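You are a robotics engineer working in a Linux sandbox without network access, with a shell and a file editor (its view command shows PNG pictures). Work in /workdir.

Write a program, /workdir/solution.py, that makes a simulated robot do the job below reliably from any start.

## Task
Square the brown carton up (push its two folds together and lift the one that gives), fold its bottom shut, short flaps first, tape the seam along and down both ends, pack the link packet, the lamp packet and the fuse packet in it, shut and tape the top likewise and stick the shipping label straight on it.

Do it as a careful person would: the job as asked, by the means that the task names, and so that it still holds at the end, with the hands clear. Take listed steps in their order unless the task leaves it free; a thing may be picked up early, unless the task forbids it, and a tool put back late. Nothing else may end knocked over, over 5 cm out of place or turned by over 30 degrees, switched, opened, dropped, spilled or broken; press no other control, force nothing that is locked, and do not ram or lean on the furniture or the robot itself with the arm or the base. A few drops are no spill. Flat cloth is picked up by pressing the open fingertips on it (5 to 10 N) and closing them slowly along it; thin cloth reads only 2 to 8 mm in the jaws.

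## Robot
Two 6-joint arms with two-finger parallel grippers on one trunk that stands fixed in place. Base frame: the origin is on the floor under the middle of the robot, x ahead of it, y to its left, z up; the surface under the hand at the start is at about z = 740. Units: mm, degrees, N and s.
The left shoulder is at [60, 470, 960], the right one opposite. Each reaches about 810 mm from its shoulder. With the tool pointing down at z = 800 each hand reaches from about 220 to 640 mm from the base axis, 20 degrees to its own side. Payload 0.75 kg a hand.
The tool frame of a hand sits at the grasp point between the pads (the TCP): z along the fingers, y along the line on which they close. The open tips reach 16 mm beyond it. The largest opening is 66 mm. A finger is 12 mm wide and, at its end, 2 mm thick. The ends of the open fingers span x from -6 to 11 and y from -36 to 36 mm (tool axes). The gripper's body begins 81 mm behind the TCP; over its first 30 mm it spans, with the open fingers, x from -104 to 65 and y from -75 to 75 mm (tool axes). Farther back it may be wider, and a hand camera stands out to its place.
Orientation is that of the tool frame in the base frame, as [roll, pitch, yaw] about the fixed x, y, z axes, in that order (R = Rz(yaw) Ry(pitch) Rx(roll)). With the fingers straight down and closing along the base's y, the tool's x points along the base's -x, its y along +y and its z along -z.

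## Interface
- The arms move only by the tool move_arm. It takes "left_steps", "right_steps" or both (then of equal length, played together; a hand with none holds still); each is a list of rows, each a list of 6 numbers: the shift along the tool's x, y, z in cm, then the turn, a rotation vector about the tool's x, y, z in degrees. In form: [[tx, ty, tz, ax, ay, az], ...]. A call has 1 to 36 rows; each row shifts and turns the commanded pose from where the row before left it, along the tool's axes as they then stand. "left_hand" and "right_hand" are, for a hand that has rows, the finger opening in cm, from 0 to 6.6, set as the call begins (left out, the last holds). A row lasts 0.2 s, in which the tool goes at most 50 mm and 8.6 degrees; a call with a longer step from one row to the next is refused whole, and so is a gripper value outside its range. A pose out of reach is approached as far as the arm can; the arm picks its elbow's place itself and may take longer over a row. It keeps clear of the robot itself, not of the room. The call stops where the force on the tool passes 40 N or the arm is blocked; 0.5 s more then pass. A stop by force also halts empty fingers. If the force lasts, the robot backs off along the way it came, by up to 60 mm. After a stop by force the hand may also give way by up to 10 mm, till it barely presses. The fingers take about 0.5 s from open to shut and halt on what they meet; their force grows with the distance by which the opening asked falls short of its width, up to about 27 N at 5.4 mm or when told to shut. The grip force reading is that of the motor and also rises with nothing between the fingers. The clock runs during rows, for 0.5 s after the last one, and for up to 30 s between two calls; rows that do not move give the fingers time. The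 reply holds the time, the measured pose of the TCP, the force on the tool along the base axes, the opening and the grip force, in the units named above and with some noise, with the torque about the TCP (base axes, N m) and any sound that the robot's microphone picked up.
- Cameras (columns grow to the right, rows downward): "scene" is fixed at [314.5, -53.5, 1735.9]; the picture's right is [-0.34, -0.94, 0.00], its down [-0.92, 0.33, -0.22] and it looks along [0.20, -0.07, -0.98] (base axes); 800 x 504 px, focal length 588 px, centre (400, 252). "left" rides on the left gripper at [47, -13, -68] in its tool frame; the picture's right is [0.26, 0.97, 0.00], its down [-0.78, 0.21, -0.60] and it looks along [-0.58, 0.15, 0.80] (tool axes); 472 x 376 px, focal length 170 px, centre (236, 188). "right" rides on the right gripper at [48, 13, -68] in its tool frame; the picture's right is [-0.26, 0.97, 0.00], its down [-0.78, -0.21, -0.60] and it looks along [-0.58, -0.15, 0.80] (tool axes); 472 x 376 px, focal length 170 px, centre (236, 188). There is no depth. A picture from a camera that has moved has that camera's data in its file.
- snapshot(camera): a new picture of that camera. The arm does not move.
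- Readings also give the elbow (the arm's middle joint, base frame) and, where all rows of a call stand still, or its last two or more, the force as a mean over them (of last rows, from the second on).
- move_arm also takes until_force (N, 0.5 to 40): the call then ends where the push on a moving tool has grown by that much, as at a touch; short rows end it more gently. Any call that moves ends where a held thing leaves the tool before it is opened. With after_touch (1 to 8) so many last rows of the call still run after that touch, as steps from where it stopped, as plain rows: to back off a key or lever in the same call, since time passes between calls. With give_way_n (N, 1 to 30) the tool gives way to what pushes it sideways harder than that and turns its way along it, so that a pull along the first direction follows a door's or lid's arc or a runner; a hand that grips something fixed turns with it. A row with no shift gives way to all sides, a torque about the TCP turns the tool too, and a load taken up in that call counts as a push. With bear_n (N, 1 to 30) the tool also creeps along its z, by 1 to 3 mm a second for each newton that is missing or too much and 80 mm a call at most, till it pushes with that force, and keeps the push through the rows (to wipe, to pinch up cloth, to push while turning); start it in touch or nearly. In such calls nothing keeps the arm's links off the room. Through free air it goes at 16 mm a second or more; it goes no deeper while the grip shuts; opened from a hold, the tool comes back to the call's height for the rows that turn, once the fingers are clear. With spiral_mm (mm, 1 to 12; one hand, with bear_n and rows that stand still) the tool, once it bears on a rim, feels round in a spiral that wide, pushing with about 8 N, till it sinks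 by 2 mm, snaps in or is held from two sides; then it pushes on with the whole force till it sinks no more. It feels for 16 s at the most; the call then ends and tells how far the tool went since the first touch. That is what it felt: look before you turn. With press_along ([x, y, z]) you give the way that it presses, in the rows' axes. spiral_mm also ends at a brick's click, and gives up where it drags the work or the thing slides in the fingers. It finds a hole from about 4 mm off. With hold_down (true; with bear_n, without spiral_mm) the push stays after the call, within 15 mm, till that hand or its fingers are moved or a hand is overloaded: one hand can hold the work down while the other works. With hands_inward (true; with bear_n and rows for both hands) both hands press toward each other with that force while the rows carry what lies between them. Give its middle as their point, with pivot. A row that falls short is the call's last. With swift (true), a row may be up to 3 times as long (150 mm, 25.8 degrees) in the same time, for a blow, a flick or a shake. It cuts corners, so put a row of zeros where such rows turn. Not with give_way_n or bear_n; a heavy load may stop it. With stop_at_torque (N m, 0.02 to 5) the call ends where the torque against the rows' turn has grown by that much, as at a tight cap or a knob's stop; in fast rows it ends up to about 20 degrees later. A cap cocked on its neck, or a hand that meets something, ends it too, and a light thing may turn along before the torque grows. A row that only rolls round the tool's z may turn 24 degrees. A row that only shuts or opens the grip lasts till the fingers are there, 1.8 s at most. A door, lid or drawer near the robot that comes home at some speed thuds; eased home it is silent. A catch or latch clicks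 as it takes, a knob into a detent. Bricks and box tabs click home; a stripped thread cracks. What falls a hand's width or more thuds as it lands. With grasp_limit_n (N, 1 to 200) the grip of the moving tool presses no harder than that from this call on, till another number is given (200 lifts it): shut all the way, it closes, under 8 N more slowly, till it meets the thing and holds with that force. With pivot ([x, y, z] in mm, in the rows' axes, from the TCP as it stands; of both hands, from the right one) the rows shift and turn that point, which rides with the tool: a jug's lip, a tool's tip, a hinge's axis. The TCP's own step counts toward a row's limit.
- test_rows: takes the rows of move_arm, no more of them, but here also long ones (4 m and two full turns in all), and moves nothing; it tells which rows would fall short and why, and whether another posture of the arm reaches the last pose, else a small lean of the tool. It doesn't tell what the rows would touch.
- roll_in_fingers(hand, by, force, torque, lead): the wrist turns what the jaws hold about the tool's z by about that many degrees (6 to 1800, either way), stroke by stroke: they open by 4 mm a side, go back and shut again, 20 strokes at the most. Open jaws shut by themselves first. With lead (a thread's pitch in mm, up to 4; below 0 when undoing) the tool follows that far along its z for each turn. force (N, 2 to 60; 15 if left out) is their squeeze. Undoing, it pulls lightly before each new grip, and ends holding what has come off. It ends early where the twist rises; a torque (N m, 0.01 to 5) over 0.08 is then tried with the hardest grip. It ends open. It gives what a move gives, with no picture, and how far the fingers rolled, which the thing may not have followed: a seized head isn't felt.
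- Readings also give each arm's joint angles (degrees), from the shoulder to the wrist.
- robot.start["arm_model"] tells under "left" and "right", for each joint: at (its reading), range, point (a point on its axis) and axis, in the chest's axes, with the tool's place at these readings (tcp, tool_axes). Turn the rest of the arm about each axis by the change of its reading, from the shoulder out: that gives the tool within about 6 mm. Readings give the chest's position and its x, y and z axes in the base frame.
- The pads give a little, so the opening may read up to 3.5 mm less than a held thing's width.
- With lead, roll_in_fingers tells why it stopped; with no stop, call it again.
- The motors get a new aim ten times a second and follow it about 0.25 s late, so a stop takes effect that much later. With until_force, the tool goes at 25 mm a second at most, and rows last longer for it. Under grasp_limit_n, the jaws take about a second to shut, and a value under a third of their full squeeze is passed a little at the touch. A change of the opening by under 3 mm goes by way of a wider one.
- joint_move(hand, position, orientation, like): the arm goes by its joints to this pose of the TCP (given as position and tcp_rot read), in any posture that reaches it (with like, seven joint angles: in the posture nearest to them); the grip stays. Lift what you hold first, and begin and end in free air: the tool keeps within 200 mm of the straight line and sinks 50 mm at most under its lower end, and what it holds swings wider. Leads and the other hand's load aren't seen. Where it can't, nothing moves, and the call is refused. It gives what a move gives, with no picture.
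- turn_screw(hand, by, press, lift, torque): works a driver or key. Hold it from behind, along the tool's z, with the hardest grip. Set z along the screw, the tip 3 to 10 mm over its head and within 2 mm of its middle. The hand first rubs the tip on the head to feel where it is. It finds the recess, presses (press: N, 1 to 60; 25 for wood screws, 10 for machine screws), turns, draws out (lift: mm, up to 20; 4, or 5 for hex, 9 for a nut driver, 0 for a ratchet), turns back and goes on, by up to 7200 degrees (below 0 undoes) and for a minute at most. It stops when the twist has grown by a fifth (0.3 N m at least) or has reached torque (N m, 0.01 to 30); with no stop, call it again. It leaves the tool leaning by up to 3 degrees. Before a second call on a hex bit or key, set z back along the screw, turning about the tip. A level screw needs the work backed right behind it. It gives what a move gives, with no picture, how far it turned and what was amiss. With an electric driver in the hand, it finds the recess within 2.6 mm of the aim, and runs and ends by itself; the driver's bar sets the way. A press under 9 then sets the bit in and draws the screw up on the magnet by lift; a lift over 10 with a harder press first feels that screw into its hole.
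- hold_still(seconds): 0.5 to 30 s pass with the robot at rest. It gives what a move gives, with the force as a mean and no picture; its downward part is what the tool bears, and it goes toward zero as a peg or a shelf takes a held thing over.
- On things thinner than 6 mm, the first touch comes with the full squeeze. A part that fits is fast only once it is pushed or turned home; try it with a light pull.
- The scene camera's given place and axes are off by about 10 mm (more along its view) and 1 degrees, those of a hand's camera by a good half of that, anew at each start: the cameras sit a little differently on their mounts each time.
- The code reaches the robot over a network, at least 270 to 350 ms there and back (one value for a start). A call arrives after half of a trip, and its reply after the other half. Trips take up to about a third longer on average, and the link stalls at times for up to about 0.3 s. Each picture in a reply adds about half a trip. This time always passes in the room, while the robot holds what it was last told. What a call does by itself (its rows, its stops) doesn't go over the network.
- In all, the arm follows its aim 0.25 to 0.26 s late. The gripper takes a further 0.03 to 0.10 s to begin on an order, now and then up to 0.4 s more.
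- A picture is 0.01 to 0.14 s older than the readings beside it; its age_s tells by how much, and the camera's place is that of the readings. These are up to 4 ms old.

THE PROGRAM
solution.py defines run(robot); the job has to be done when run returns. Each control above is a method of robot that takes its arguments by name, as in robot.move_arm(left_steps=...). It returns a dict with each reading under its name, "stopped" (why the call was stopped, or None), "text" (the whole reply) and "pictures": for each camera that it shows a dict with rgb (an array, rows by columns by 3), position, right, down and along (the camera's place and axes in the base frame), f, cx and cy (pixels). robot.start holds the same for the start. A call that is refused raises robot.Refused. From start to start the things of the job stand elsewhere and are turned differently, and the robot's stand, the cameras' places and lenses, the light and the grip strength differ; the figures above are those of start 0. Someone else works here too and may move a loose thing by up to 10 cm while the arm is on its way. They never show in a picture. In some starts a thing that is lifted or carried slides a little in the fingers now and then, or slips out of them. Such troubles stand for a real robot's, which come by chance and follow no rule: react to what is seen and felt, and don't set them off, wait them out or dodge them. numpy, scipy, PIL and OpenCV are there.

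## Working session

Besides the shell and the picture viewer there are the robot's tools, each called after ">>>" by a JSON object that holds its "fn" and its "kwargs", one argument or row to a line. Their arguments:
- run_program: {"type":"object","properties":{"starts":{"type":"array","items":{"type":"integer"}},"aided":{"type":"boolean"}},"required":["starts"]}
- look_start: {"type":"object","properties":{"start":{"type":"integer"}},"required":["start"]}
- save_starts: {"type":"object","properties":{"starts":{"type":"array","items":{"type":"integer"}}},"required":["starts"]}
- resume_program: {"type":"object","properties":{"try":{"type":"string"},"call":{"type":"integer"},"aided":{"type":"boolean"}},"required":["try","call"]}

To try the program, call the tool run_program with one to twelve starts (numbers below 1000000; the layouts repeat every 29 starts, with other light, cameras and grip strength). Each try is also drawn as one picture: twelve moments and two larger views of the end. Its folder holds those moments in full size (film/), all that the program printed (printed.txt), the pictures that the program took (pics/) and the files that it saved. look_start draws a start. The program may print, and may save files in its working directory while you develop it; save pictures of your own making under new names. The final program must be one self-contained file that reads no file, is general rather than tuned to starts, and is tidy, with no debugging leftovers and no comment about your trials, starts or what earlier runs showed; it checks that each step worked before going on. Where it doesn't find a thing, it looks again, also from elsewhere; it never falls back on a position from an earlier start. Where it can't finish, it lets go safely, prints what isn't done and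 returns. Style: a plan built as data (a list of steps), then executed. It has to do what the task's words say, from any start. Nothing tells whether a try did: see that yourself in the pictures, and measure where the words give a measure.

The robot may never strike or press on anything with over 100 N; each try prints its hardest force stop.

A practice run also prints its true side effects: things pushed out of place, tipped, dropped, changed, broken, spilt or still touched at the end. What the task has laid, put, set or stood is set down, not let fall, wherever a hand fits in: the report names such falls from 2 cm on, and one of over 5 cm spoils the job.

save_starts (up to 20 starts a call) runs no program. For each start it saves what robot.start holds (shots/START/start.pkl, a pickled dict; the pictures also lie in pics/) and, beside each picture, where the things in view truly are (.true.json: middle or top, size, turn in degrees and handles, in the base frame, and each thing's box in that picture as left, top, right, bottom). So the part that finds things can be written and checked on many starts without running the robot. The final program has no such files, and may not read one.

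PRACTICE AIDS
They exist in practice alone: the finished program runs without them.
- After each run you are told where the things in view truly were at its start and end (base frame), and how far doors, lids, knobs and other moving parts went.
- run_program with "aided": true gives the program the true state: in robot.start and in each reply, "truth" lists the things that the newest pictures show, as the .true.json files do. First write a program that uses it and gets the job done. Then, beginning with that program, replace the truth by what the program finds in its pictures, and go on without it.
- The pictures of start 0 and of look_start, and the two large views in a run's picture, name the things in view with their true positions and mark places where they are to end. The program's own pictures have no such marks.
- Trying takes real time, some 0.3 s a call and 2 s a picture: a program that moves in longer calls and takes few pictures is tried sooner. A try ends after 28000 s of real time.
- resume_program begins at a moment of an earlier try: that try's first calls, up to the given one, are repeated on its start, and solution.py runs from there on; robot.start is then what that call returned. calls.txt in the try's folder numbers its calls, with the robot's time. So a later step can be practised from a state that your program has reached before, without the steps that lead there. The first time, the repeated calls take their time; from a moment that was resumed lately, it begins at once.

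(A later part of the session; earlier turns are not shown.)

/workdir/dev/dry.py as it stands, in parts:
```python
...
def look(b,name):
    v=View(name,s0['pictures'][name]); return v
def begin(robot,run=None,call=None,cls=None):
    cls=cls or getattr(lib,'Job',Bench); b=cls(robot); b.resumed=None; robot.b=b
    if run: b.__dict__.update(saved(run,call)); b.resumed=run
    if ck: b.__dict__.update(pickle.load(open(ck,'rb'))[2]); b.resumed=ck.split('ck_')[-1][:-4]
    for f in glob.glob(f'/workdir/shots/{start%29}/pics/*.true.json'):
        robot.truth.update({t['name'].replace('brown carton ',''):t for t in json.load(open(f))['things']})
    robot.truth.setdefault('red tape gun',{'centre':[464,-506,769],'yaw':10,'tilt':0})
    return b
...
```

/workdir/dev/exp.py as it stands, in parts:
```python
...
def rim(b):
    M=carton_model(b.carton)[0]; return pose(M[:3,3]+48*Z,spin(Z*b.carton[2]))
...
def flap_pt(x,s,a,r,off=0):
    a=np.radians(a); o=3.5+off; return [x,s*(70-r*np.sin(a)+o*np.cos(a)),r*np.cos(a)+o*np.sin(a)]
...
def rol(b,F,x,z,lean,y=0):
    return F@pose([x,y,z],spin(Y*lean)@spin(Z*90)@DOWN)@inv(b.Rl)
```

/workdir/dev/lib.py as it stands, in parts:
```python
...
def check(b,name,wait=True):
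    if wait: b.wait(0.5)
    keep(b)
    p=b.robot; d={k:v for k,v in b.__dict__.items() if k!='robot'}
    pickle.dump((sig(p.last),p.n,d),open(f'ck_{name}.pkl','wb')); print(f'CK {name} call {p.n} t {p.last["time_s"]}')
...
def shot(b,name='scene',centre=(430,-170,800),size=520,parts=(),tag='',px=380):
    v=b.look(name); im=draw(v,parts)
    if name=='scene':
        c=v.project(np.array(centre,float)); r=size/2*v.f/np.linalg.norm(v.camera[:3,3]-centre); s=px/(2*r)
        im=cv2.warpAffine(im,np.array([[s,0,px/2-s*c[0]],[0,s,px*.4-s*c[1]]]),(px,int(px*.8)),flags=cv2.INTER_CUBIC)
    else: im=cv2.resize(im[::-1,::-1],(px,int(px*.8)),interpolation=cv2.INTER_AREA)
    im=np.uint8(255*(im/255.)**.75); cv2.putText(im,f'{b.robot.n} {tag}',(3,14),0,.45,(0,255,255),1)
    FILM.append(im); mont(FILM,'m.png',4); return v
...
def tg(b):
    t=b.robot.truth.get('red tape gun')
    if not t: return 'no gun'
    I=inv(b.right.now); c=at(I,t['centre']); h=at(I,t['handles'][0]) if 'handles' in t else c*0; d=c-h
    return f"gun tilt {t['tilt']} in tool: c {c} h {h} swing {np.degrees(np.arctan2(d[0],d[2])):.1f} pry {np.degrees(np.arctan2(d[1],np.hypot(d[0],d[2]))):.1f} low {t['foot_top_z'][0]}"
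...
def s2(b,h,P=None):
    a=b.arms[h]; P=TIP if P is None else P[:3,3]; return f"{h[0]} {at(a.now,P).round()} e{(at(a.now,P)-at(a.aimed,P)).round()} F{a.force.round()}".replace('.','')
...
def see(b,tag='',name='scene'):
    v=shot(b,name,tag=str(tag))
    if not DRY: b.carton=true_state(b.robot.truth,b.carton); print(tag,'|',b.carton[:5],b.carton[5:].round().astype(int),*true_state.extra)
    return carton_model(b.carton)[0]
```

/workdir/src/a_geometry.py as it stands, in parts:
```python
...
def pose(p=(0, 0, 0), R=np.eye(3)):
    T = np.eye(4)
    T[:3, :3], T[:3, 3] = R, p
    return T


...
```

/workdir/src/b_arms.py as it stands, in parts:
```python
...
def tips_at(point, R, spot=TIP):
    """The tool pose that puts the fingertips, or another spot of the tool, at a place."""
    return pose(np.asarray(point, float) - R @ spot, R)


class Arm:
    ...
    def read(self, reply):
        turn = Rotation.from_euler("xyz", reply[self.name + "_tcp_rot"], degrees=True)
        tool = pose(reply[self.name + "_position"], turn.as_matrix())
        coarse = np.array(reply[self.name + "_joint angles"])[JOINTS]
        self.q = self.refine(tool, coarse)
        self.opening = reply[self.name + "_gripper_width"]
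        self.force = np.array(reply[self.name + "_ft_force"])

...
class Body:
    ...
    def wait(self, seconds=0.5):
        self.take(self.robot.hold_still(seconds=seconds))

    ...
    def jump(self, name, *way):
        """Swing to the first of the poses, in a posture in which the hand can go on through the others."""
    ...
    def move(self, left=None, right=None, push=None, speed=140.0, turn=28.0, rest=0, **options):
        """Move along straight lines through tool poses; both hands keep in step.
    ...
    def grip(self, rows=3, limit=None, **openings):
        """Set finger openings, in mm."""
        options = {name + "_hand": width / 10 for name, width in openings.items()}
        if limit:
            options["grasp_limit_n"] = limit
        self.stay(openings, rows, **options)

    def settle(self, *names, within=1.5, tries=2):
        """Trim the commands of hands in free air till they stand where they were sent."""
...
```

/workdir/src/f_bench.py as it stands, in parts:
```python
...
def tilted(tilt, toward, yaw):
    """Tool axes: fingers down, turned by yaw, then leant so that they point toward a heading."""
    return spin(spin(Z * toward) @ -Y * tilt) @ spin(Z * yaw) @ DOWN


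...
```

>>> {"fn": "resume_program", "kwargs": {
  "try": "031_start35",
  "call": 166,
  "aided": true
}}

```text
start 35: the program crashed; ended at 263 s after 4 calls; force stops 0; side effects: ks carton back bottom is still touched; ks carton front bottom is still touched; picture: runs/032_start35/film.png
truly, at the start (base frame, mm): link packet middle [428.0, 64.0, 757.0], turned -68.0 degrees; brown carton inside top [378.0, -140.0, 813.0], turned -90.0 degrees; lamp packet middle [398.0, 224.0, 759.0], turned -66.0 degrees; fuse packet middle [302.0, 61.0, 755.0], turned -161.0 degrees; shipping label middle [573.0, 90.0, 815.0], turned -90.0 degrees; brown carton left bottom flap middle [340.0, -110.0, 748.0], turned to 0.0 degrees (shut 90.0, open 0.0); brown carton front bottom flap middle [336.0, -140.0, 742.0], turned to 0.0 degrees (shut 90.0, open 0.0); brown carton left wall middle [420.0, -110.0, 748.0], turned to 2.0 degrees (shut 90.0, open 0.0); brown carton back bottom flap middle [336.0, -280.0, 751.0], turned to 0.0 degrees (shut 90.0, open 0.0); brown carton back wall middle [420.0, -280.0, 751.0], turned to 178.0 degrees (shut 90.0, open 0.0); brown carton left top flap middle [500.0, -110.0, 748.0], turned to 0.0 degrees (shut 90.0, open 0.0); brown carton front top flap middle [504.0, -140.0, 742.0], turned to 0.0 degrees (shut 90.0, open 0.0); brown carton back top flap middle [504.0, -280.0, 751.0], turned to 0.0 degrees (shut 90.0, open 0.0); label feeder middle [606.0, 90.0, 777.0], turned -90.0 degrees
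truly, at the end (base frame, mm): brown carton middle [308.0, -146.0, 859.0], turned -91.0 degrees; link packet middle [492.0, 222.0, 757.0], turned -180.0 degrees; brown carton inside top [379.0, -147.0, 901.0], turned -91.0 degrees; lamp packet middle [397.0, 224.0, 759.0], turned -66.0 degrees; fuse packet middle [302.0, 231.0, 755.0], turned -180.0 degrees; shipping label middle [573.0, 90.0, 815.0], turned -90.0 degrees; brown carton front bottom flap middle [343.0, -147.0, 907.0], turned to 90.3 degrees (shut 90.0, open 0.0); brown carton back bottom flap middle [415.0, -150.0, 907.0], turned to 89.9 degrees (shut 90.0, open 0.0); brown carton left bottom flap middle [380.0, -82.0, 903.0], turned to 90.0 degrees (shut 90.0, open 0.0); brown carton right bottom flap middle [379.0, -215.0, 903.0], turned to 90.0 degrees (shut 90.0, open 0.0); brown carton back wall middle [451.0, -150.0, 859.0], turned to 91.0 degrees (shut 90.0, open 0.0); brown carton left wall middle [381.0, -47.0, 859.0], turned to 89.0 degrees (shut 90.0, open 0.0); brown carton right wall middle [378.0, -250.0, 859.0], turned to 89.0 degrees (shut 90.0, open 0.0); brown carton front top flap middle [309.0, -146.0, 775.0], turned to 3.0 degrees (shut 90.0, open 0.0); brown carton back top flap middle [451.0, -151.0, 775.0], turned to 0.3 degrees (shut 90.0, open 0.0); brown carton left top flap middle [381.0, -47.0, 779.0], turned to 1.1 degrees (shut 90.0, open 0.0)
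truly, parts that move: brown carton left bottom flap turns from 90 (shut) to 0 (open) degrees: 0 at the start, 0 to 90 on the way, 90 at the end; brown carton front bottom flap turns from 90 (shut) to 0 (open) degrees: 0 at the start, 0 to 90.3 on the way, 90.3 at the end; brown carton left wall turns from 90 (shut) to 0 (open) degrees: 2 at the start, 2 to 90.2 on the way, 89 at the end; brown carton back bottom flap turns from 90 (shut) to 0 (open) degrees: 0 at the start, 0 to 90.3 on the way, 89.9 at the end; brown carton back wall turns from 90 (shut) to 0 (open) degrees: 178 at the start, 89.8 to 178 on the way, 91 at the end; brown carton left top flap turns from 90 (shut) to 0 (open) degrees: 0 at the start, 0 to 1.2 on the way, 1.1 at the end; brown carton front top flap turns from 90 (shut) to 0 (open) degrees: 0 at the start, -0.4 to 4.9 on the way, 3 at the end; brown carton back top flap turns from 90 (shut) to 0 (open) degrees: 0 at the start, 0 to 0.3 on the way, 0.3 at the end
Traceback (most recent call last):
  File "solution.py", line 5, in run
    pick_gun(b); F=rim(b)
    ~~~~~~~~^^^
  File "/workdir/dev/exp.py", line 21, in pick_gun
    b.jump('right',pose([380,-520,900],DOWN)); b.grip(right=66); b.look('right'); t=b.robot.truth['red tape gun']; G=b.gun_home=on_table(*t['centre'][:2],t['yaw'])
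                                                                                    ~~~~~~~~~~~~~^^^^^^^^^^^^^^^^
KeyError: 'red tape gun'
```

```bash
cd /workdir && cat runs/032_start35/log.txt
```

```text
resumed /031_start35/ck_s10.pkl 0.0
 | [ 379.2 -148.4  -90.9  -90.    89. ] [90 90 90 90  3  0  1  1] -1.2 2.3
```

View /workdir/runs/032_start35/m.png

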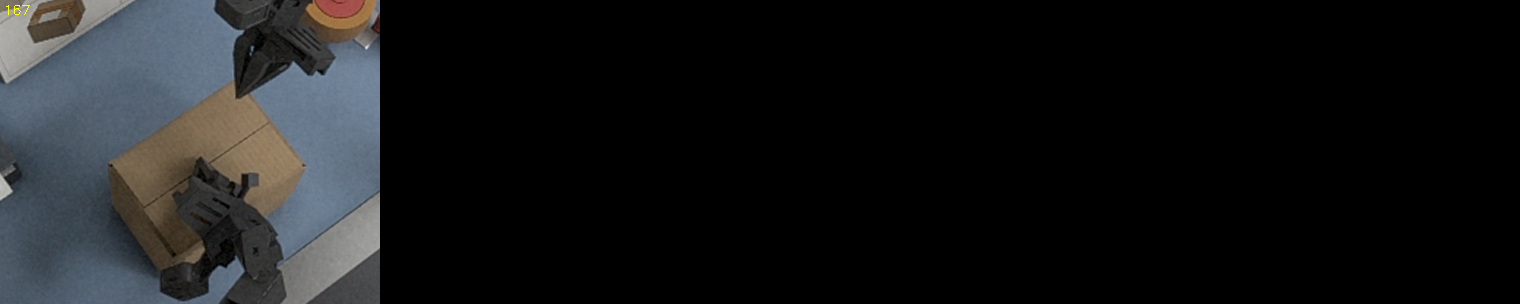

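```bash
cd /workdir && python - <<'EOF'
import pickle,glob
for f in sorted(glob.glob('runs/030_start35/v16*right.pkl'))[:1]: print(pickle.load(open(f,'rb'))['truth']['red tape gun'])
s=open('dev/exp.py').read()
s=s.replace("b.grip(right=66); b.look('right'); t=b.robot.truth['red tape gun']","b.look('right'); t=b.robot.truth.get('red tape gun',{'centre':[464,-506],'yaw':10})")
open('dev/exp.py','w').write(s)
L=open('dev/tape031.py').read().split('\n')
open('solution.py','w').write('\n'.join(L[:4]+L[6:7]+L[16:]))
EOF
python dev/dry.py 35 runs/031_start35/ck_s10.pkl
```

```text
{'name': 'red tape gun', 'centre': [464.0, -506.0, 769.0], 'size': [307.0, 125.0, 58.0], 'yaw': 10.0, 'tilt': 0, 'foot_top_z': [740.0, 798.0], 'handles': [[375.0, -539.0, 769.0]]}

dry ok 23 calls 72 s
```

>>> {"fn": "resume_program", "kwargs": {
  "try": "031_start35",
  "call": 166,
  "aided": true
}}

```text
start 35: the program ran to its end; ended at 352 s after 51 calls; force stops 0; side effects: ks carton front bottom is still touched; ks gun is still touched; picture: runs/033_start35/film.png
truly, at the start (base frame, mm): link packet middle [428.0, 64.0, 757.0], turned -68.0 degrees; brown carton inside top [378.0, -140.0, 813.0], turned -90.0 degrees; lamp packet middle [398.0, 224.0, 759.0], turned -66.0 degrees; fuse packet middle [302.0, 61.0, 755.0], turned -161.0 degrees; shipping label middle [573.0, 90.0, 815.0], turned -90.0 degrees; brown carton left bottom flap middle [340.0, -110.0, 748.0], turned to 0.0 degrees (shut 90.0, open 0.0); brown carton front bottom flap middle [336.0, -140.0, 742.0], turned to 0.0 degrees (shut 90.0, open 0.0); brown carton left wall middle [420.0, -110.0, 748.0], turned to 2.0 degrees (shut 90.0, open 0.0); brown carton back bottom flap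 middle [336.0, -280.0, 751.0], turned to 0.0 degrees (shut 90.0, open 0.0); brown carton back wall middle [420.0, -280.0, 751.0], turned to 178.0 degrees (shut 90.0, open 0.0); brown carton left top flap middle [500.0, -110.0, 748.0], turned to 0.0 degrees (shut 90.0, open 0.0); brown carton front top flap middle [504.0, -140.0, 742.0], turned to 0.0 degrees (shut 90.0, open 0.0); brown carton back top flap middle [504.0, -280.0, 751.0], turned to 0.0 degrees (shut 90.0, open 0.0); label feeder middle [606.0, 90.0, 777.0], turned -90.0 degrees
truly, at the end (base frame, mm): brown carton middle [295.0, -142.0, 859.0], turned -92.0 degrees; link packet middle [492.0, 222.0, 757.0], turned -180.0 degrees; brown carton inside top [367.0, -145.0, 901.0], turned -92.0 degrees; lamp packet middle [397.0, 224.0, 759.0], turned -66.0 degrees; fuse packet middle [302.0, 231.0, 755.0], turned -180.0 degrees; shipping label middle [573.0, 90.0, 815.0], turned -90.0 degrees; brown carton front bottom flap middle [331.0, -144.0, 907.0], turned to 89.8 degrees (shut 90.0, open 0.0); brown carton left bottom flap middle [369.0, -80.0, 903.0], turned to 89.7 degrees (shut 90.0, open 0.0); brown carton back bottom flap middle [403.0, -148.0, 907.0], turned to 89.6 degrees (shut 90.0, open 0.0); brown carton right bottom flap middle [365.0, -212.0, 903.0], turned to 89.7 degrees (shut 90.0, open 0.0); brown carton left wall middle [371.0, -44.0, 859.0], turned to 89.1 degrees (shut 90.0, open 0.0); brown carton back wall middle [439.0, -150.0, 859.0], turned to 90.9 degrees (shut 90.0, open 0.0); red tape gun middle [376.0, -371.0, 1101.0], turned 91.0 degrees; brown carton right wall middle [363.0, -248.0, 859.0], turned to 89.1 degrees (shut 90.0, open 0.0); brown carton front top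 flap middle [298.0, -142.0, 775.0], turned to 4.9 degrees (shut 90.0, open 0.0); brown carton left top flap middle [371.0, -45.0, 779.0], turned to 1.0 degrees (shut 90.0, open 0.0)
truly, parts that move: brown carton left bottom flap turns from 90 (shut) to 0 (open) degrees: 0 at the start, 0 to 90 on the way, 89.7 at the end; brown carton front bottom flap turns from 90 (shut) to 0 (open) degrees: 0 at the start, 0 to 90.3 on the way, 89.8 at the end; brown carton left wall turns from 90 (shut) to 0 (open) degrees: 2 at the start, 2 to 89.1 on the way, 89.1 at the end; brown carton back bottom flap turns from 90 (shut) to 0 (open) degrees: 0 at the start, 0 to 90 on the way, 89.6 at the end; brown carton back wall turns from 90 (shut) to 0 (open) degrees: 178 at the start, 90.9 to 178 on the way, 90.9 at the end; brown carton left top flap turns from 90 (shut) to 0 (open) degrees: 0 at the start, 0 to 1.1 on the way, 1 at the end; brown carton front top flap turns from 90 (shut) to 0 (open) degrees: 0 at the start, 0 to 4.9 on the way, 4.9 at the end; brown carton back top flap turns from 90 (shut) to 0 (open) degrees: 0 at the start, 0 to 0.5 on the way, 0.5 at the end
```

```bash
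cd /workdir && cat runs/033_start35/log.txt
```

```text
resumed /031_start35/ck_s10.pkl 0.0
 | [ 379.2 -148.4  -90.9  -90.1   89. ] [90 90 90 90  3  0  1  1] -1.3 2.3
gun tilt 51 in tool: c [ 0.7 20.5 98.8] h [1.5 3.1 4.8] swing -0.5 pry 10.5 low 810.0
gun tilt 90 in tool: c [ 1.6 19.8 97.9] h [2.9 2.7 5.1] swing -0.8 pry 10.4 low 976.0
CK s11 call 177 t 280.0
CK s12 call 181 t 287.3
top | [ 378.7 -148.1  -90.8  -90.1   88.9] [90 90 90 90  3  0  1  1] -1.3 2.0
l [ 390 -145  915] e[1 1 1] F[-2  1 13] r [376 -92 916] e[-4  1 -6] F[7 8 1]  -3.6 pry 13.4 low 904.0 []
CK s13 call 189 t 301.0
  [190] heard: rip
aside | [ 368.8 -146.1  -92.2  -90.    88.9] [90 90 87 90  4  0  1  1] -1.4 2.6
l [ 348 -137  915] e[14  7  1] F[ 3 -9 16] r [381 -98 918] e[ 1 -5 -4] F[6 3 1]  -1.0 pry 13.5 low 907.0 []
CK s14 call 193 t 307.9
  [194] heard: snap
40 | [ 368.1 -146.1  -92.2  -90.    88.9] [90 90 87 90  4  0  1  1] -1.3 1.9
l [ 347 -137  915] e[13  8  1] F[-0  4 13] r [ 380 -198  918] e[  1 -10  -5] F[6 0 2]  -0.3 pry 13.1 low 906.0 []
  [197] heard: rip, rip
end | [ 368.  -146.1  -92.2  -90.    88.9] [90 90 87 90  4  0  1  1] -1.3 1.9
l [ 346 -139  914] e[11  6 -1] F[ 0  3 14] r [ 378 -261  912] e[  0 -14 -10] F[-1 -0 -2]  -0.1 pry 9.0 low 891.0 []
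CK s15 call 199 t 319.8
down | [ 368.  -146.2  -92.2  -90.    88.9] [90 90 87 90  4  0  1  1] -1.3 2.0
l [ 346 -139  914] e[11  6 -0] F[ 2  2 13] r [ 378 -260  862] e[ 1  3 -1] F[ 2 -2 -2]  -0.2 pry 8.7 low 841.0 []
CK s16 call 205 t 328.6
lean45 | [ 368.  -146.3  -92.2  -90.    88.9] [90 90 87 90  4  0  1  1] -1.3 2.1
l [ 346 -139  914] e[11  6 -0] F[ 1  3 14] r [ 378 -257  866] e[1 6 4] F[-1  0 -8]  0.4 pry 7.8 low 844.0 []
  [208] heard: snap
lean32 | [ 368.  -146.3  -92.2  -90.    88.9] [90 90 87 90  4  0  1  1] -1.3 2.1
l [ 346 -139  914] e[11  6 -0] F[ 1  2 14] r [ 378 -258  868] e[1 5 5] F[-1 -2 -7]  0.2 pry 7.3 low 846.0 []
lean20 | [ 368.  -146.2  -92.2  -90.    89. ] [90 90 87 90  4  0  1  1] -1.3 1.9
l [ 346 -139  914] e[11  6 -0] F[ 1  2 14] r [ 382 -261  868] e[5 3 5] F[-1 -6  1]  0.6 pry 5.4 low 849.0 []
pull | [ 368.  -146.2  -92.2  -90.    89. ] [90 90 90 90  4  0  1  1] -1.3 2.0
l [ 346 -139  914] e[11  6 -0] F[ 1  2 13] r [ 389 -264  859] e[11 -1 11] F[ 4 -7 12]  0.4 pry 3.6 low 840.0 []
off | [ 366.9 -146.   -92.2  -90.1   89.1] [90 90 90 90  5  0  1  1] -1.4 1.9
l [ 346 -137  915] e[12  7  1] F[ 0  4 13] r [ 378 -314  968] e[ 2 -5  0] F[-6  2 -9]  0.5 pry 3.5 low 938.0 []
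```

View /workdir/runs/033_start35/m.png

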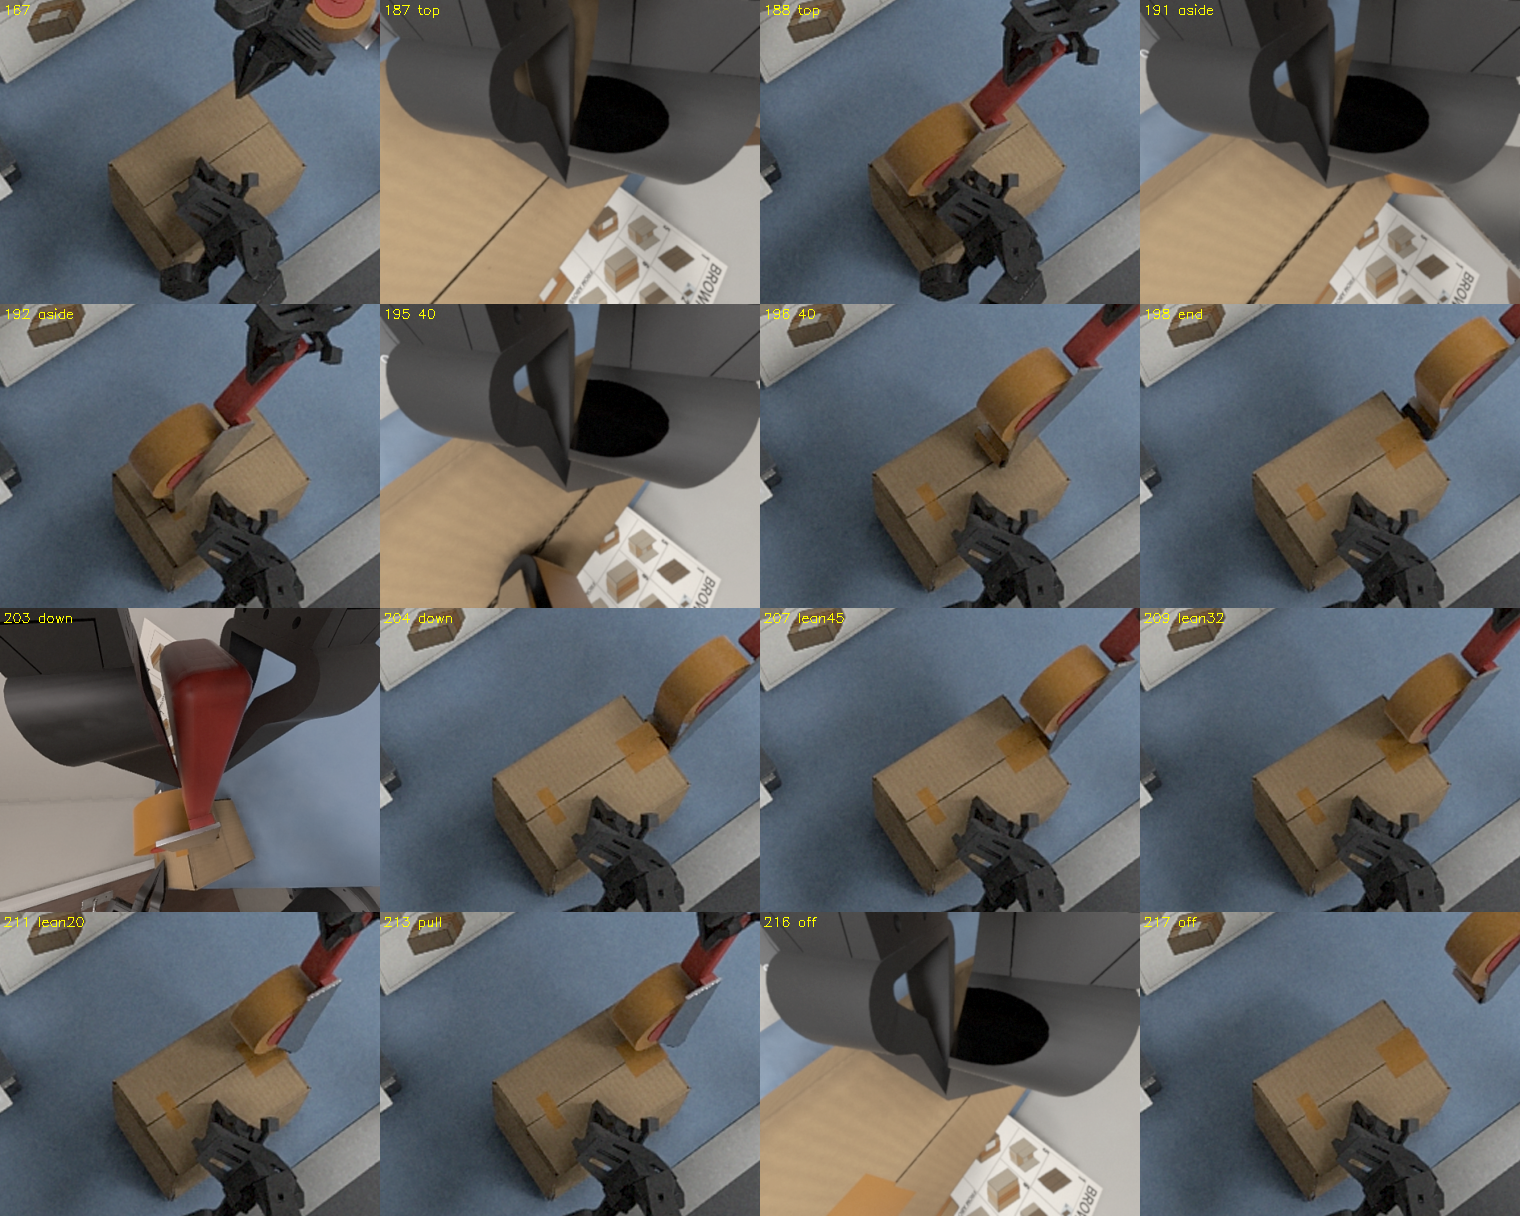

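```bash
cd /workdir
ls runs/033_start35/film runs/030_start35/film | head -40; python -c "
import cv2
a=cv2.imread('runs/033_start35/film.png'); print(a.shape); b=cv2.imread('runs/030_start35/film.png')
h=a.shape[0]; cv2.imwrite('tmp/a.png',cv2.vconcat([a[int(h*.6):],b[int(h*.6):]]))"
```

```text
runs/030_start35/film:
00_223s.png
01_225s.png
02_237s.png
03_242s.png
04_244s.png
05_249s.png
06_269s.png
07_282s.png
08_287s.png
09_291s.png
10_299s.png
11_301s.png

runs/033_start35/film:
00_257s.png
01_259s.png
02_289s.png
03_299s.png
04_306s.png
05_314s.png
06_327s.png
07_332s.png
08_336s.png
09_339s.png
10_352s.png
11_352s.png
(1000, 1280, 3)
```

View /workdir/tmp/a.png

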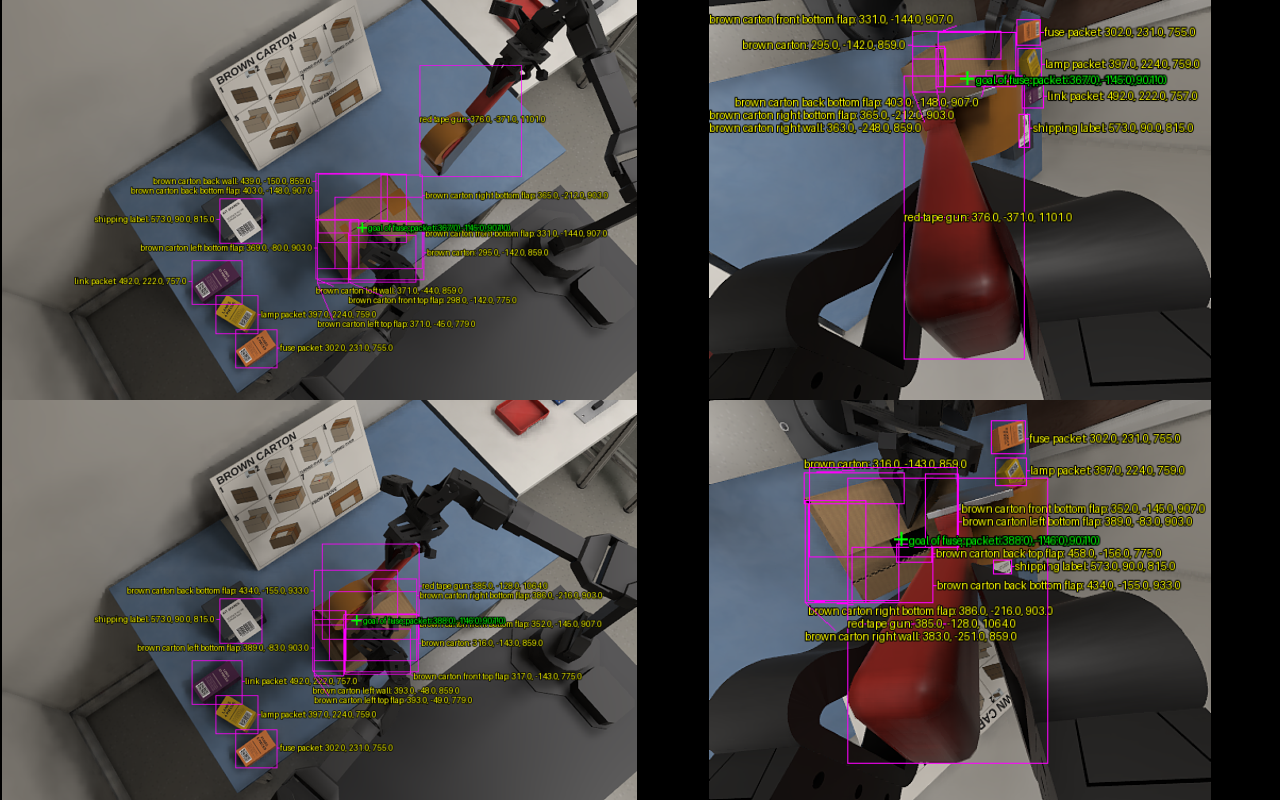

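```bash
cd /workdir && cat > solution.py <<'EOF'
import sys; sys.path.insert(0,'/workdir/dev')
from exp import *
def run(robot):
    b=begin(robot); F=rim(b)
    def near(r,off=0): return F@tips_at(flap_pt(-3,-1,90,r,off+3),tilted(62,75,200))
    def rep(t,*more):
        for m in more: shot(b,m,tag=t)
        see(b,t); print(s2(b,'left'),s2(b,'right',b.Rl),tg(b).split('tool:')[-1],b.right.opening)
    def go(*way,**k):
        b.move(right=[rol(b,F,x,z,l) for x,z,l,n,f in way],push={'right':[f*F[:3,:3]@[np.cos(np.radians(n)),0,-np.sin(np.radians(n))] for x,z,l,n,f in way]},speed=35,rest=1,**k)
    go((-115,-45,15,0,9)); b.wait(1.5); rep('press')
    go((-115,-20,18,0,8)); go((-115,8,22,0,8)); rep('up')
    go((-111,14,26,45,8),(-100,17,30,90,8),(-68,15,32,90,8)); rep('top'); check(b,'s13')
    b.move(push={'left':0*Z},rest=1); b.move(left=near(81,18),speed=50,rest=1); b.move(left=near(20,14),rest=1); b.settle('left')
    b.move(left=near(20),push={'left':-4*Z},speed=30,rest=1); b.move(push={'left':-18*Z}); rep('aside'); check(b,'s14')
    go((0,15,40,90,8)); rep('0'); go((80,15,50,90,8)); rep('end'); check(b,'s15')
    go((100,15,55,100,8),(111,11,58,135,7),(115,0,60,180,7)); go((115,-45,60,180,7)); rep('down'); check(b,'s16')
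    for l in (48,42,37,32,27):
        go((115+max(42-l,0)*.5,-45,l,180,5)); print(l,s2(b,'right',b.Rl))
        if 'snap' in b.robot.last.get('text',''): break
    rep('cut'); go((160,-45,45,180,0))
    b.move(right=rol(b,F,130,-45,70,100)); rep('off','right')
    b.move(push={'left':0*Z},rest=1); b.move(left=near(20,60)); b.jump('left',F@pose([-170,0,0],tilted(50,0,0))); b.grip(left=66); rep('wall','left'); check(b,'s17')
EOF
python dev/dry.py 35 runs/033_start35/ck_s12.pkl
```

```text
dry ok 27 calls 62 s
```

>>> {"fn": "resume_program", "kwargs": {
  "try": "033_start35",
  "call": 181,
  "aided": true
}}

```text
start 35: the program ran to its end; ended at 368 s after 46 calls; force stops 0; side effects: ks gun is still touched; picture: runs/034_start35/film.png
truly, at the start (base frame, mm): link packet middle [428.0, 64.0, 757.0], turned -68.0 degrees; brown carton inside top [378.0, -140.0, 813.0], turned -90.0 degrees; lamp packet middle [398.0, 224.0, 759.0], turned -66.0 degrees; fuse packet middle [302.0, 61.0, 755.0], turned -161.0 degrees; shipping label middle [573.0, 90.0, 815.0], turned -90.0 degrees; brown carton left bottom flap middle [340.0, -110.0, 748.0], turned to 0.0 degrees (shut 90.0, open 0.0); brown carton front bottom flap middle [336.0, -140.0, 742.0], turned to 0.0 degrees (shut 90.0, open 0.0); brown carton left wall middle [420.0, -110.0, 748.0], turned to 2.0 degrees (shut 90.0, open 0.0); brown carton back bottom flap middle [336.0, -280.0, 751.0], turned to 0.0 degrees (shut 90.0, open 0.0); brown carton back wall middle [420.0, -280.0, 751.0], turned to 178.0 degrees (shut 90.0, open 0.0); brown carton left top flap middle [500.0, -110.0, 748.0], turned to 0.0 degrees (shut 90.0, open 0.0); brown carton front top flap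 middle [504.0, -140.0, 742.0], turned to 0.0 degrees (shut 90.0, open 0.0); brown carton back top flap middle [504.0, -280.0, 751.0], turned to 0.0 degrees (shut 90.0, open 0.0); label feeder middle [606.0, 90.0, 777.0], turned -90.0 degrees
truly, at the end (base frame, mm): brown carton middle [314.0, -142.0, 859.0], turned -89.0 degrees; link packet middle [492.0, 222.0, 757.0], turned -180.0 degrees; brown carton inside top [386.0, -141.0, 901.0], turned -89.0 degrees; lamp packet middle [397.0, 224.0, 759.0], turned -66.0 degrees; fuse packet middle [302.0, 231.0, 755.0], turned -180.0 degrees; shipping label middle [573.0, 90.0, 815.0], turned -90.0 degrees; brown carton left wall middle [385.0, -41.0, 859.0], turned to 89.0 degrees (shut 90.0, open 0.0); brown carton left bottom flap middle [385.0, -76.0, 903.0], turned to 89.6 degrees (shut 90.0, open 0.0); red tape gun middle [477.0, -401.0, 955.0], turned 91.0 degrees; brown carton left top flap middle [385.0, -41.0, 779.0], turned to 1.0 degrees (shut 90.0, open 0.0); brown carton front bottom flap middle [350.0, -142.0, 907.0], turned to 89.5 degrees (shut 90.0, open 0.0); brown carton back bottom flap middle [422.0, -143.0, 908.0], turned to 88.9 degrees (shut 90.0, open 0.0); brown carton back wall middle [458.0, -143.0, 859.0], turned to 91.0 degrees (shut 90.0, open 0.0); brown carton front top flap middle [313.0, -142.0, 775.0], turned to -1.4 degrees (shut 90.0, open 0.0); brown carton back top flap middle [457.0, -143.0, 775.0], turned to 1.4 degrees (shut 90.0, open 0.0); brown carton right bottom flap middle [387.0, -209.0, 903.0], turned to 89.6 degrees (shut 90.0, open 0.0)
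truly, parts that move: brown carton left bottom flap turns from 90 (shut) to 0 (open) degrees: 0 at the start, 0 to 90 on the way, 89.6 at the end; brown carton front bottom flap turns from 90 (shut) to 0 (open) degrees: 0 at the start, 0 to 90.3 on the way, 89.5 at the end; brown carton left wall turns from 90 (shut) to 0 (open) degrees: 2 at the start, 2 to 89 on the way, 89 at the end; brown carton back bottom flap turns from 90 (shut) to 0 (open) degrees: 0 at the start, 0 to 90.2 on the way, 88.9 at the end; brown carton back wall turns from 90 (shut) to 0 (open) degrees: 178 at the start, 91 to 178 on the way, 91 at the end; brown carton left top flap turns from 90 (shut) to 0 (open) degrees: 0 at the start, 0 to 1.1 on the way, 1 at the end; brown carton front top flap turns from 90 (shut) to 0 (open) degrees: 0 at the start, -6.5 to 3 on the way, -1.4 at the end; brown carton back top flap turns from 90 (shut) to 0 (open) degrees: 0 at the start, 0 to 1.4 on the way, 1.4 at the end
```

```bash
cd /workdir; cat runs/034_start35/log.txt
```

```text
resumed /033_start35/ck_s12.pkl 0.0
press | [ 379.4 -148.1  -90.8  -90.1   88.9] [90 90 90 90  3  0  1  1] -1.3 2.3
l [ 389 -147  913] e[-0 -1 -1] F[ 0 -3 16] r [387 -45 857] e[  6 -11  -6] F[11 16  2]  c [ 2.9 24.5 97.8] h [3.9 2.7 5.1] swing -0.6 pry 13.3 low 844.0 21.9
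  [186] heard: rip
up | [ 379.4 -148.1  -90.8  -90.1   88.9] [90 90 90 90  3  0  1  1] -1.3 2.3
l [ 389 -147  913] e[ 0 -1 -1] F[ 0 -2 18] r [395 -55 911] e[ 14 -21  -5] F[-2  0 -7]  c [ 2.  24.8 98.4] h [3.6 2.6 5.8] swing -1.0 pry 13.5 low 899.0 22.2
top | [ 379.4 -148.1  -90.8  -90.1   88.9] [90 90 90 90  3  0  1  1] -1.3 2.3
l [ 389 -147  913] e[-0 -1 -1] F[-1 -2 18] r [383 -86 917] e[ 3 -5 -5] F[9 5 4]  c [ 1.5 23.4 99.1] h [2.8 1.8 6.1] swing -0.8 pry 13.1 low 904.0 21.9
CK s13 call 190 t 302.2
  [191] heard: rip
aside | [ 380.9 -148.1  -90.7  -90.    88.9] [89 90 89 90  2  0  1  1] -1.2 1.9
l [ 329 -143  914] e[-1  1 -0] F[-0 -2 13] r [383 -85 919] e[ 2 -4 -4] F[ 4  2 -0]  c [ 0.9 22.9 99.2] h [3.1 2.5 6.6] swing -1.3 pry 12.4 low 905.0 21.9
CK s14 call 199 t 315.3
  [200] heard: rip, rip
0 | [ 380.9 -148.   -90.6  -90.    88.9] [89 90 89 90  2  0  1  1] -1.3 1.9
l [ 329 -143  914] e[-1  1 -0] F[ 0 -3 14] r [ 383 -156  918] e[ 4 -8 -5] F[6 2 2]  c [ 0.9 22.1 99.4] h [2.9 1.3 6.5] swing -1.3 pry 12.6 low 904.0 21.9
  [202] heard: snap, rip, rip
end | [ 380.7 -148.1  -90.8  -90.    88.9] [89 90 89 90  2  0  1  1] -1.3 2.0
l [ 329 -143  914] e[-1  2 -0] F[-0 -2 14] r [ 380 -238  918] e[  2 -10  -5] F[1 0 2]  c [ 1.  21.6 99.6] h [2.1 1.7 6.4] swing -0.6 pry 12.1 low 905.0 21.6
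CK s15 call 204 t 326.7
down | [ 388.2 -143.   -89.7  -90.    88.9] [89 90 89 90 -4  0  1  1] -1.4 2.5
l [ 336 -139  913] e[ 7  6 -1] F[-0  7 13] r [ 397 -267  891] e[19 -3 29] F[ -1 -20  22]  c [ 3.9 27.7 96.6] h [3.1 0.6 5.7] swing 0.5 pry 16.6 low 897.0 23.1
CK s16 call 208 t 334.8
48 r [ 402 -268  896] e[25 -4 33] F[ -4 -16  18]
42 r [ 405 -269  898] e[28 -6 35] F[ -4 -18  24]
37 r [ 409 -270  899] e[32 -4 37] F[ -4 -18  26]
32 r [ 409 -271  901] e[32 -3 38] F[ -3 -17  24]
  [213] heard: snap
27 r [ 380 -257  874] e[ 3 13 11] F[-3  0 -4]
cut | [ 388.9 -141.4  -89.3  -89.9   88.9] [89 90 89 90 -4  0  1  1] -1.2 2.3
l [ 336 -138  913] e[ 7  6 -1] F[-1  4 15] r [ 380 -257  874] e[ 3 13 11] F[-3  0 -4]  c [ 4.2 16.6 99.4] h [2.7 2.2 5.5] swing 0.9 pry 8.8 low 856.0 21.6
off | [ 388.4 -141.4  -89.2  -90.1   89. ] [90 90 89 90 -4  0  1  1] -1.4 2.3
l [ 336 -138  913] e[ 7  6 -1] F[-1  4 15] r [ 480 -285  860] e[ 3 -5 -3] F[-7  4 -4]  c [ 3.8 16.9 99.6] h [1.8 3.2 5.2] swing 1.2 pry 8.2 low 838.0 21.6
wall | [ 386.  -142.5  -89.4  -90.    89. ] [90 90 89 90 -1  0  1  1] -1.3 2.3
l [380  13 892] e[-2  0 -1] F[-2  2 -0] r [ 482 -286  862] e[ 5 -6 -1] F[-3  2 -2]  c [  4.1  14.9 100.1] h [2.  1.6 6.7] swing 1.3 pry 8.1 low 838.0 21.6
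CK s17 call 227 t 367.9
```

View /workdir/runs/034_start35/m.png

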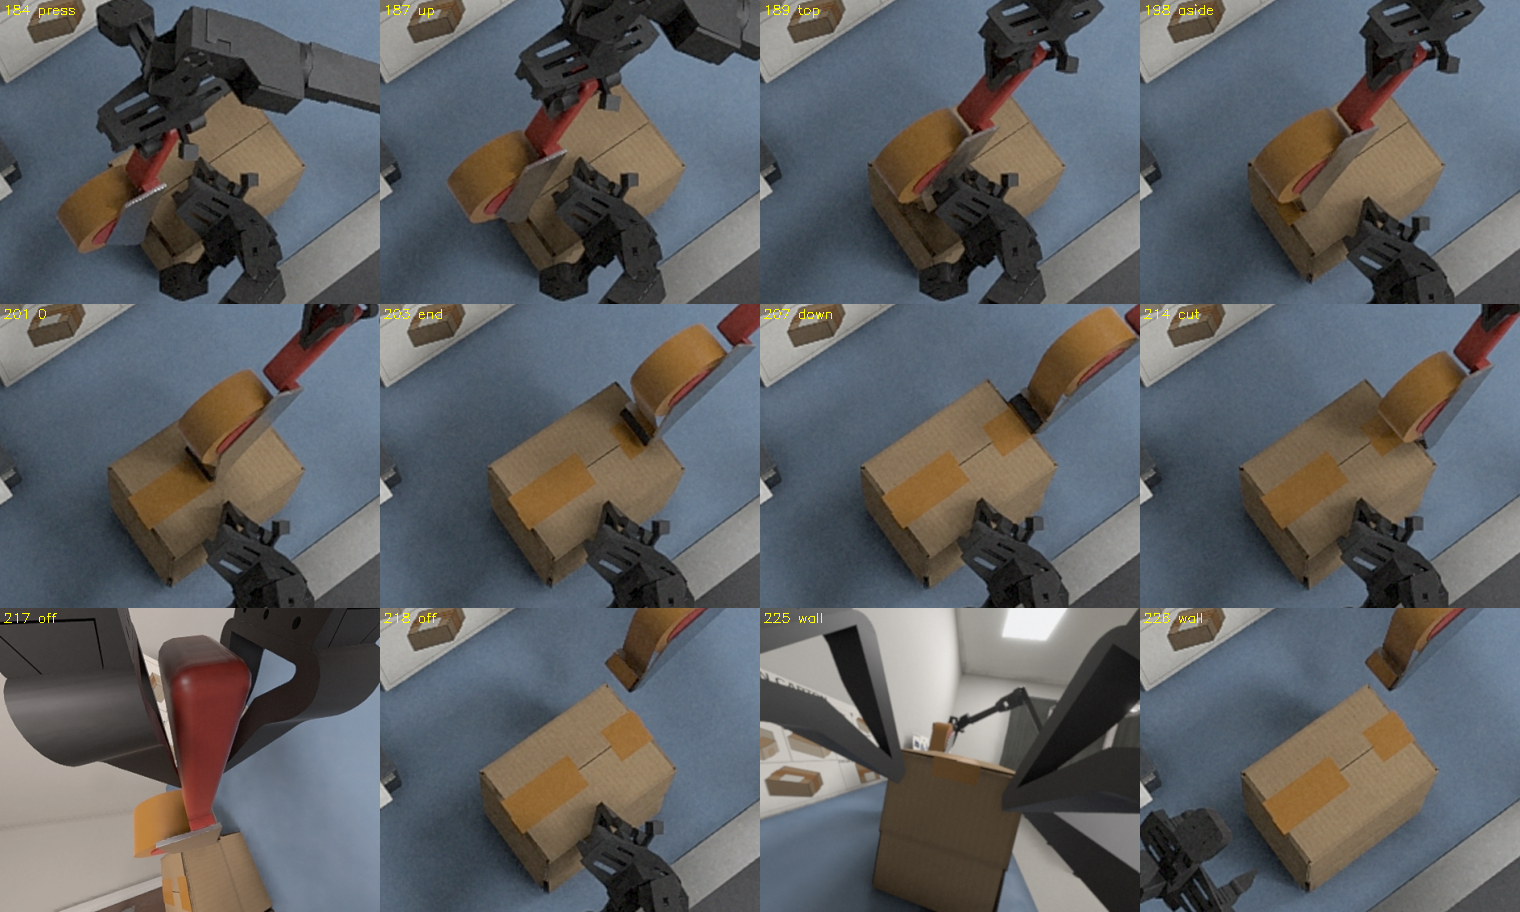

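```bash
cd /workdir && cp solution.py dev/tape034.py
cat > solution.py <<'EOF'
import sys; sys.path.insert(0,'/workdir/dev')
from exp import *
def run(robot):
    b=begin(robot); F=rim(b)
    def go(x,z,l,f=8,y=0):
        b.move(right=rol(b,F,x,z,l,y),push={'right':-f*Z},speed=35)
        print((x,y,z,l,f),at(inv(F)@b.right.now,b.Rl[:3,3]).round(),b.right.force.round()); return 'snap' in b.robot.last.get('text','')
    def pic(t): shot(b,centre=(400,-170,900),size=330,tag=t)
    for x in range(-58,23,10): go(x,15,32)
    pic('22')
    for l in range(35,66,3):
        if go(22,15,l): break
    pic(f'lean{l}')
    for x in (32,42,52,62): go(x,15,l)
    pic('62')
    for z in (30,50,80): go(62+z-15,z,l,0); pic(f'z{z}')
EOF
python dev/dry.py 35 runs/034_start35/ck_s14.pkl
```

```text
dry ok 27 calls 37 s
```

>>> {"fn": "resume_program", "kwargs": {
  "try": "034_start35",
  "call": 199,
  "aided": true
}}

```text
start 35: the program ran to its end; ended at 346 s after 25 calls; force stops 0; side effects: ks carton front bottom is still touched; ks gun is still touched; picture: runs/035_start35/film.png
truly, at the start (base frame, mm): link packet middle [428.0, 64.0, 757.0], turned -68.0 degrees; brown carton inside top [378.0, -140.0, 813.0], turned -90.0 degrees; lamp packet middle [398.0, 224.0, 759.0], turned -66.0 degrees; fuse packet middle [302.0, 61.0, 755.0], turned -161.0 degrees; shipping label middle [573.0, 90.0, 815.0], turned -90.0 degrees; brown carton left bottom flap middle [340.0, -110.0, 748.0], turned to 0.0 degrees (shut 90.0, open 0.0); brown carton front bottom flap middle [336.0, -140.0, 742.0], turned to 0.0 degrees (shut 90.0, open 0.0); brown carton left wall middle [420.0, -110.0, 748.0], turned to 2.0 degrees (shut 90.0, open 0.0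); brown carton back bottom flap middle [336.0, -280.0, 751.0], turned to 0.0 degrees (shut 90.0, open 0.0); brown carton back wall middle [420.0, -280.0, 751.0], turned to 178.0 degrees (shut 90.0, open 0.0); brown carton left top flap middle [500.0, -110.0, 748.0], turned to 0.0 degrees (shut 90.0, open 0.0); brown carton front top flap middle [504.0, -140.0, 742.0], turned to 0.0 degrees (shut 90.0, open 0.0); brown carton back top flap middle [504.0, -280.0, 751.0], turned to 0.0 degrees (shut 90.0, open 0.0); label feeder middle [606.0, 90.0, 777.0], turned -90.0 degrees
truly, at the end (base frame, mm): brown carton middle [309.0, -146.0, 859.0], turned -91.0 degrees; link packet middle [492.0, 222.0, 757.0], turned -180.0 degrees; brown carton inside top [381.0, -147.0, 901.0], turned -91.0 degrees; lamp packet middle [397.0, 224.0, 759.0], turned -66.0 degrees; fuse packet middle [302.0, 231.0, 755.0], turned -180.0 degrees; shipping label middle [573.0, 90.0, 815.0], turned -90.0 degrees; brown carton front bottom flap middle [345.0, -146.0, 907.0], turned to 89.5 degrees (shut 90.0, open 0.0); brown carton left bottom flap middle [381.0, -82.0, 903.0], turned to 89.6 degrees (shut 90.0, open 0.0); brown carton back bottom flap middle [417.0, -150.0, 908.0], turned to 89.0 degrees (shut 90.0, open 0.0); brown carton right bottom flap middle [380.0, -214.0, 903.0], turned to 89.6 degrees (shut 90.0, open 0.0); brown carton left wall middle [382.0, -46.0, 859.0], turned to 88.9 degrees (shut 90.0, open 0.0); red tape gun middle [383.0, -333.0, 1126.0], turned 88.0 degrees; brown carton front top flap middle [310.0, -146.0, 775.0], turned to 1.6 degrees (shut 90.0, open 0.0); brown carton right wall middle [379.0, -250.0, 859.0], turned to 88.9 degrees (shut 90.0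, open 0.0); brown carton back wall middle [453.0, -150.0, 859.0], turned to 91.1 degrees (shut 90.0, open 0.0); brown carton left top flap middle [382.0, -47.0, 779.0], turned to 1.0 degrees (shut 90.0, open 0.0)
truly, parts that move: brown carton left bottom flap turns from 90 (shut) to 0 (open) degrees: 0 at the start, 0 to 90 on the way, 89.6 at the end; brown carton front bottom flap turns from 90 (shut) to 0 (open) degrees: 0 at the start, 0 to 90.3 on the way, 89.5 at the end; brown carton left wall turns from 90 (shut) to 0 (open) degrees: 2 at the start, 2 to 88.9 on the way, 88.9 at the end; brown carton back bottom flap turns from 90 (shut) to 0 (open) degrees: 0 at the start, 0 to 90.2 on the way, 89 at the end; brown carton back wall turns from 90 (shut) to 0 (open) degrees: 178 at the start, 91.1 to 178 on the way, 91.1 at the end; brown carton left top flap turns from 90 (shut) to 0 (open) degrees: 0 at the start, 0 to 1.1 on the way, 1 at the end; brown carton front top flap turns from 90 (shut) to 0 (open) degrees: 0 at the start, 0 to 2.7 on the way, 1.6 at the end; brown carton back top flap turns from 90 (shut) to 0 (open) degrees: 0 at the start, 0 to 0 on the way, 0 at the end
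```

```bash
cd /workdir && cat runs/035_start35/log.txt
```

```text
resumed /034_start35/ck_s14.pkl 0.0
(-58, 0, 15, 32, 8) [-54.   2.  11.] [8. 5. 2.]
(-48, 0, 15, 32, 8) [-44.   2.  11.] [7. 4. 2.]
(-38, 0, 15, 32, 8) [-33.   4.  11.] [7. 4. 3.]
(-28, 0, 15, 32, 8) [-21.   4.  11.] [8. 4. 3.]
(-18, 0, 15, 32, 8) [-11.   4.  11.] [7. 4. 2.]
(-8, 0, 15, 32, 8) [ 1.  2. 12.] [7. 3. 2.]
(2, 0, 15, 32, 8) [ 8.  3. 12.] [6. 3. 1.]
(12, 0, 15, 32, 8) [19.  4. 11.] [8. 4. 3.]
(22, 0, 15, 32, 8) [29.  4. 12.] [7. 3. 2.]
(22, 0, 15, 35, 8) [30.  5. 11.] [6. 2. 4.]
(22, 0, 15, 38, 8) [30.  5. 12.] [8. 1. 3.]
  [212] heard: snap, rip
(22, 0, 15, 41, 8) [31.  5. 12.] [6. 0. 3.]
  [214] heard: rip
(32, 0, 15, 41, 8) [38.  2. 12.] [4. 2. 1.]
(42, 0, 15, 41, 8) [50.  2. 12.] [7. 1. 2.]
(52, 0, 15, 41, 8) [59.  3. 12.] [5. 2. 0.]
  [217] heard: rip
(62, 0, 15, 41, 8) [70.  3. 11.] [7. 0. 3.]
(77, 0, 30, 41, 0) [81.  3. 29.] [-1. -0. -8.]
(97, 0, 50, 41, 0) [101.   4.  46.] [-7.  1. -9.]
  [223] heard: snap
(127, 0, 80, 41, 0) [132.   3.  79.] [-6.  1. -9.]
```

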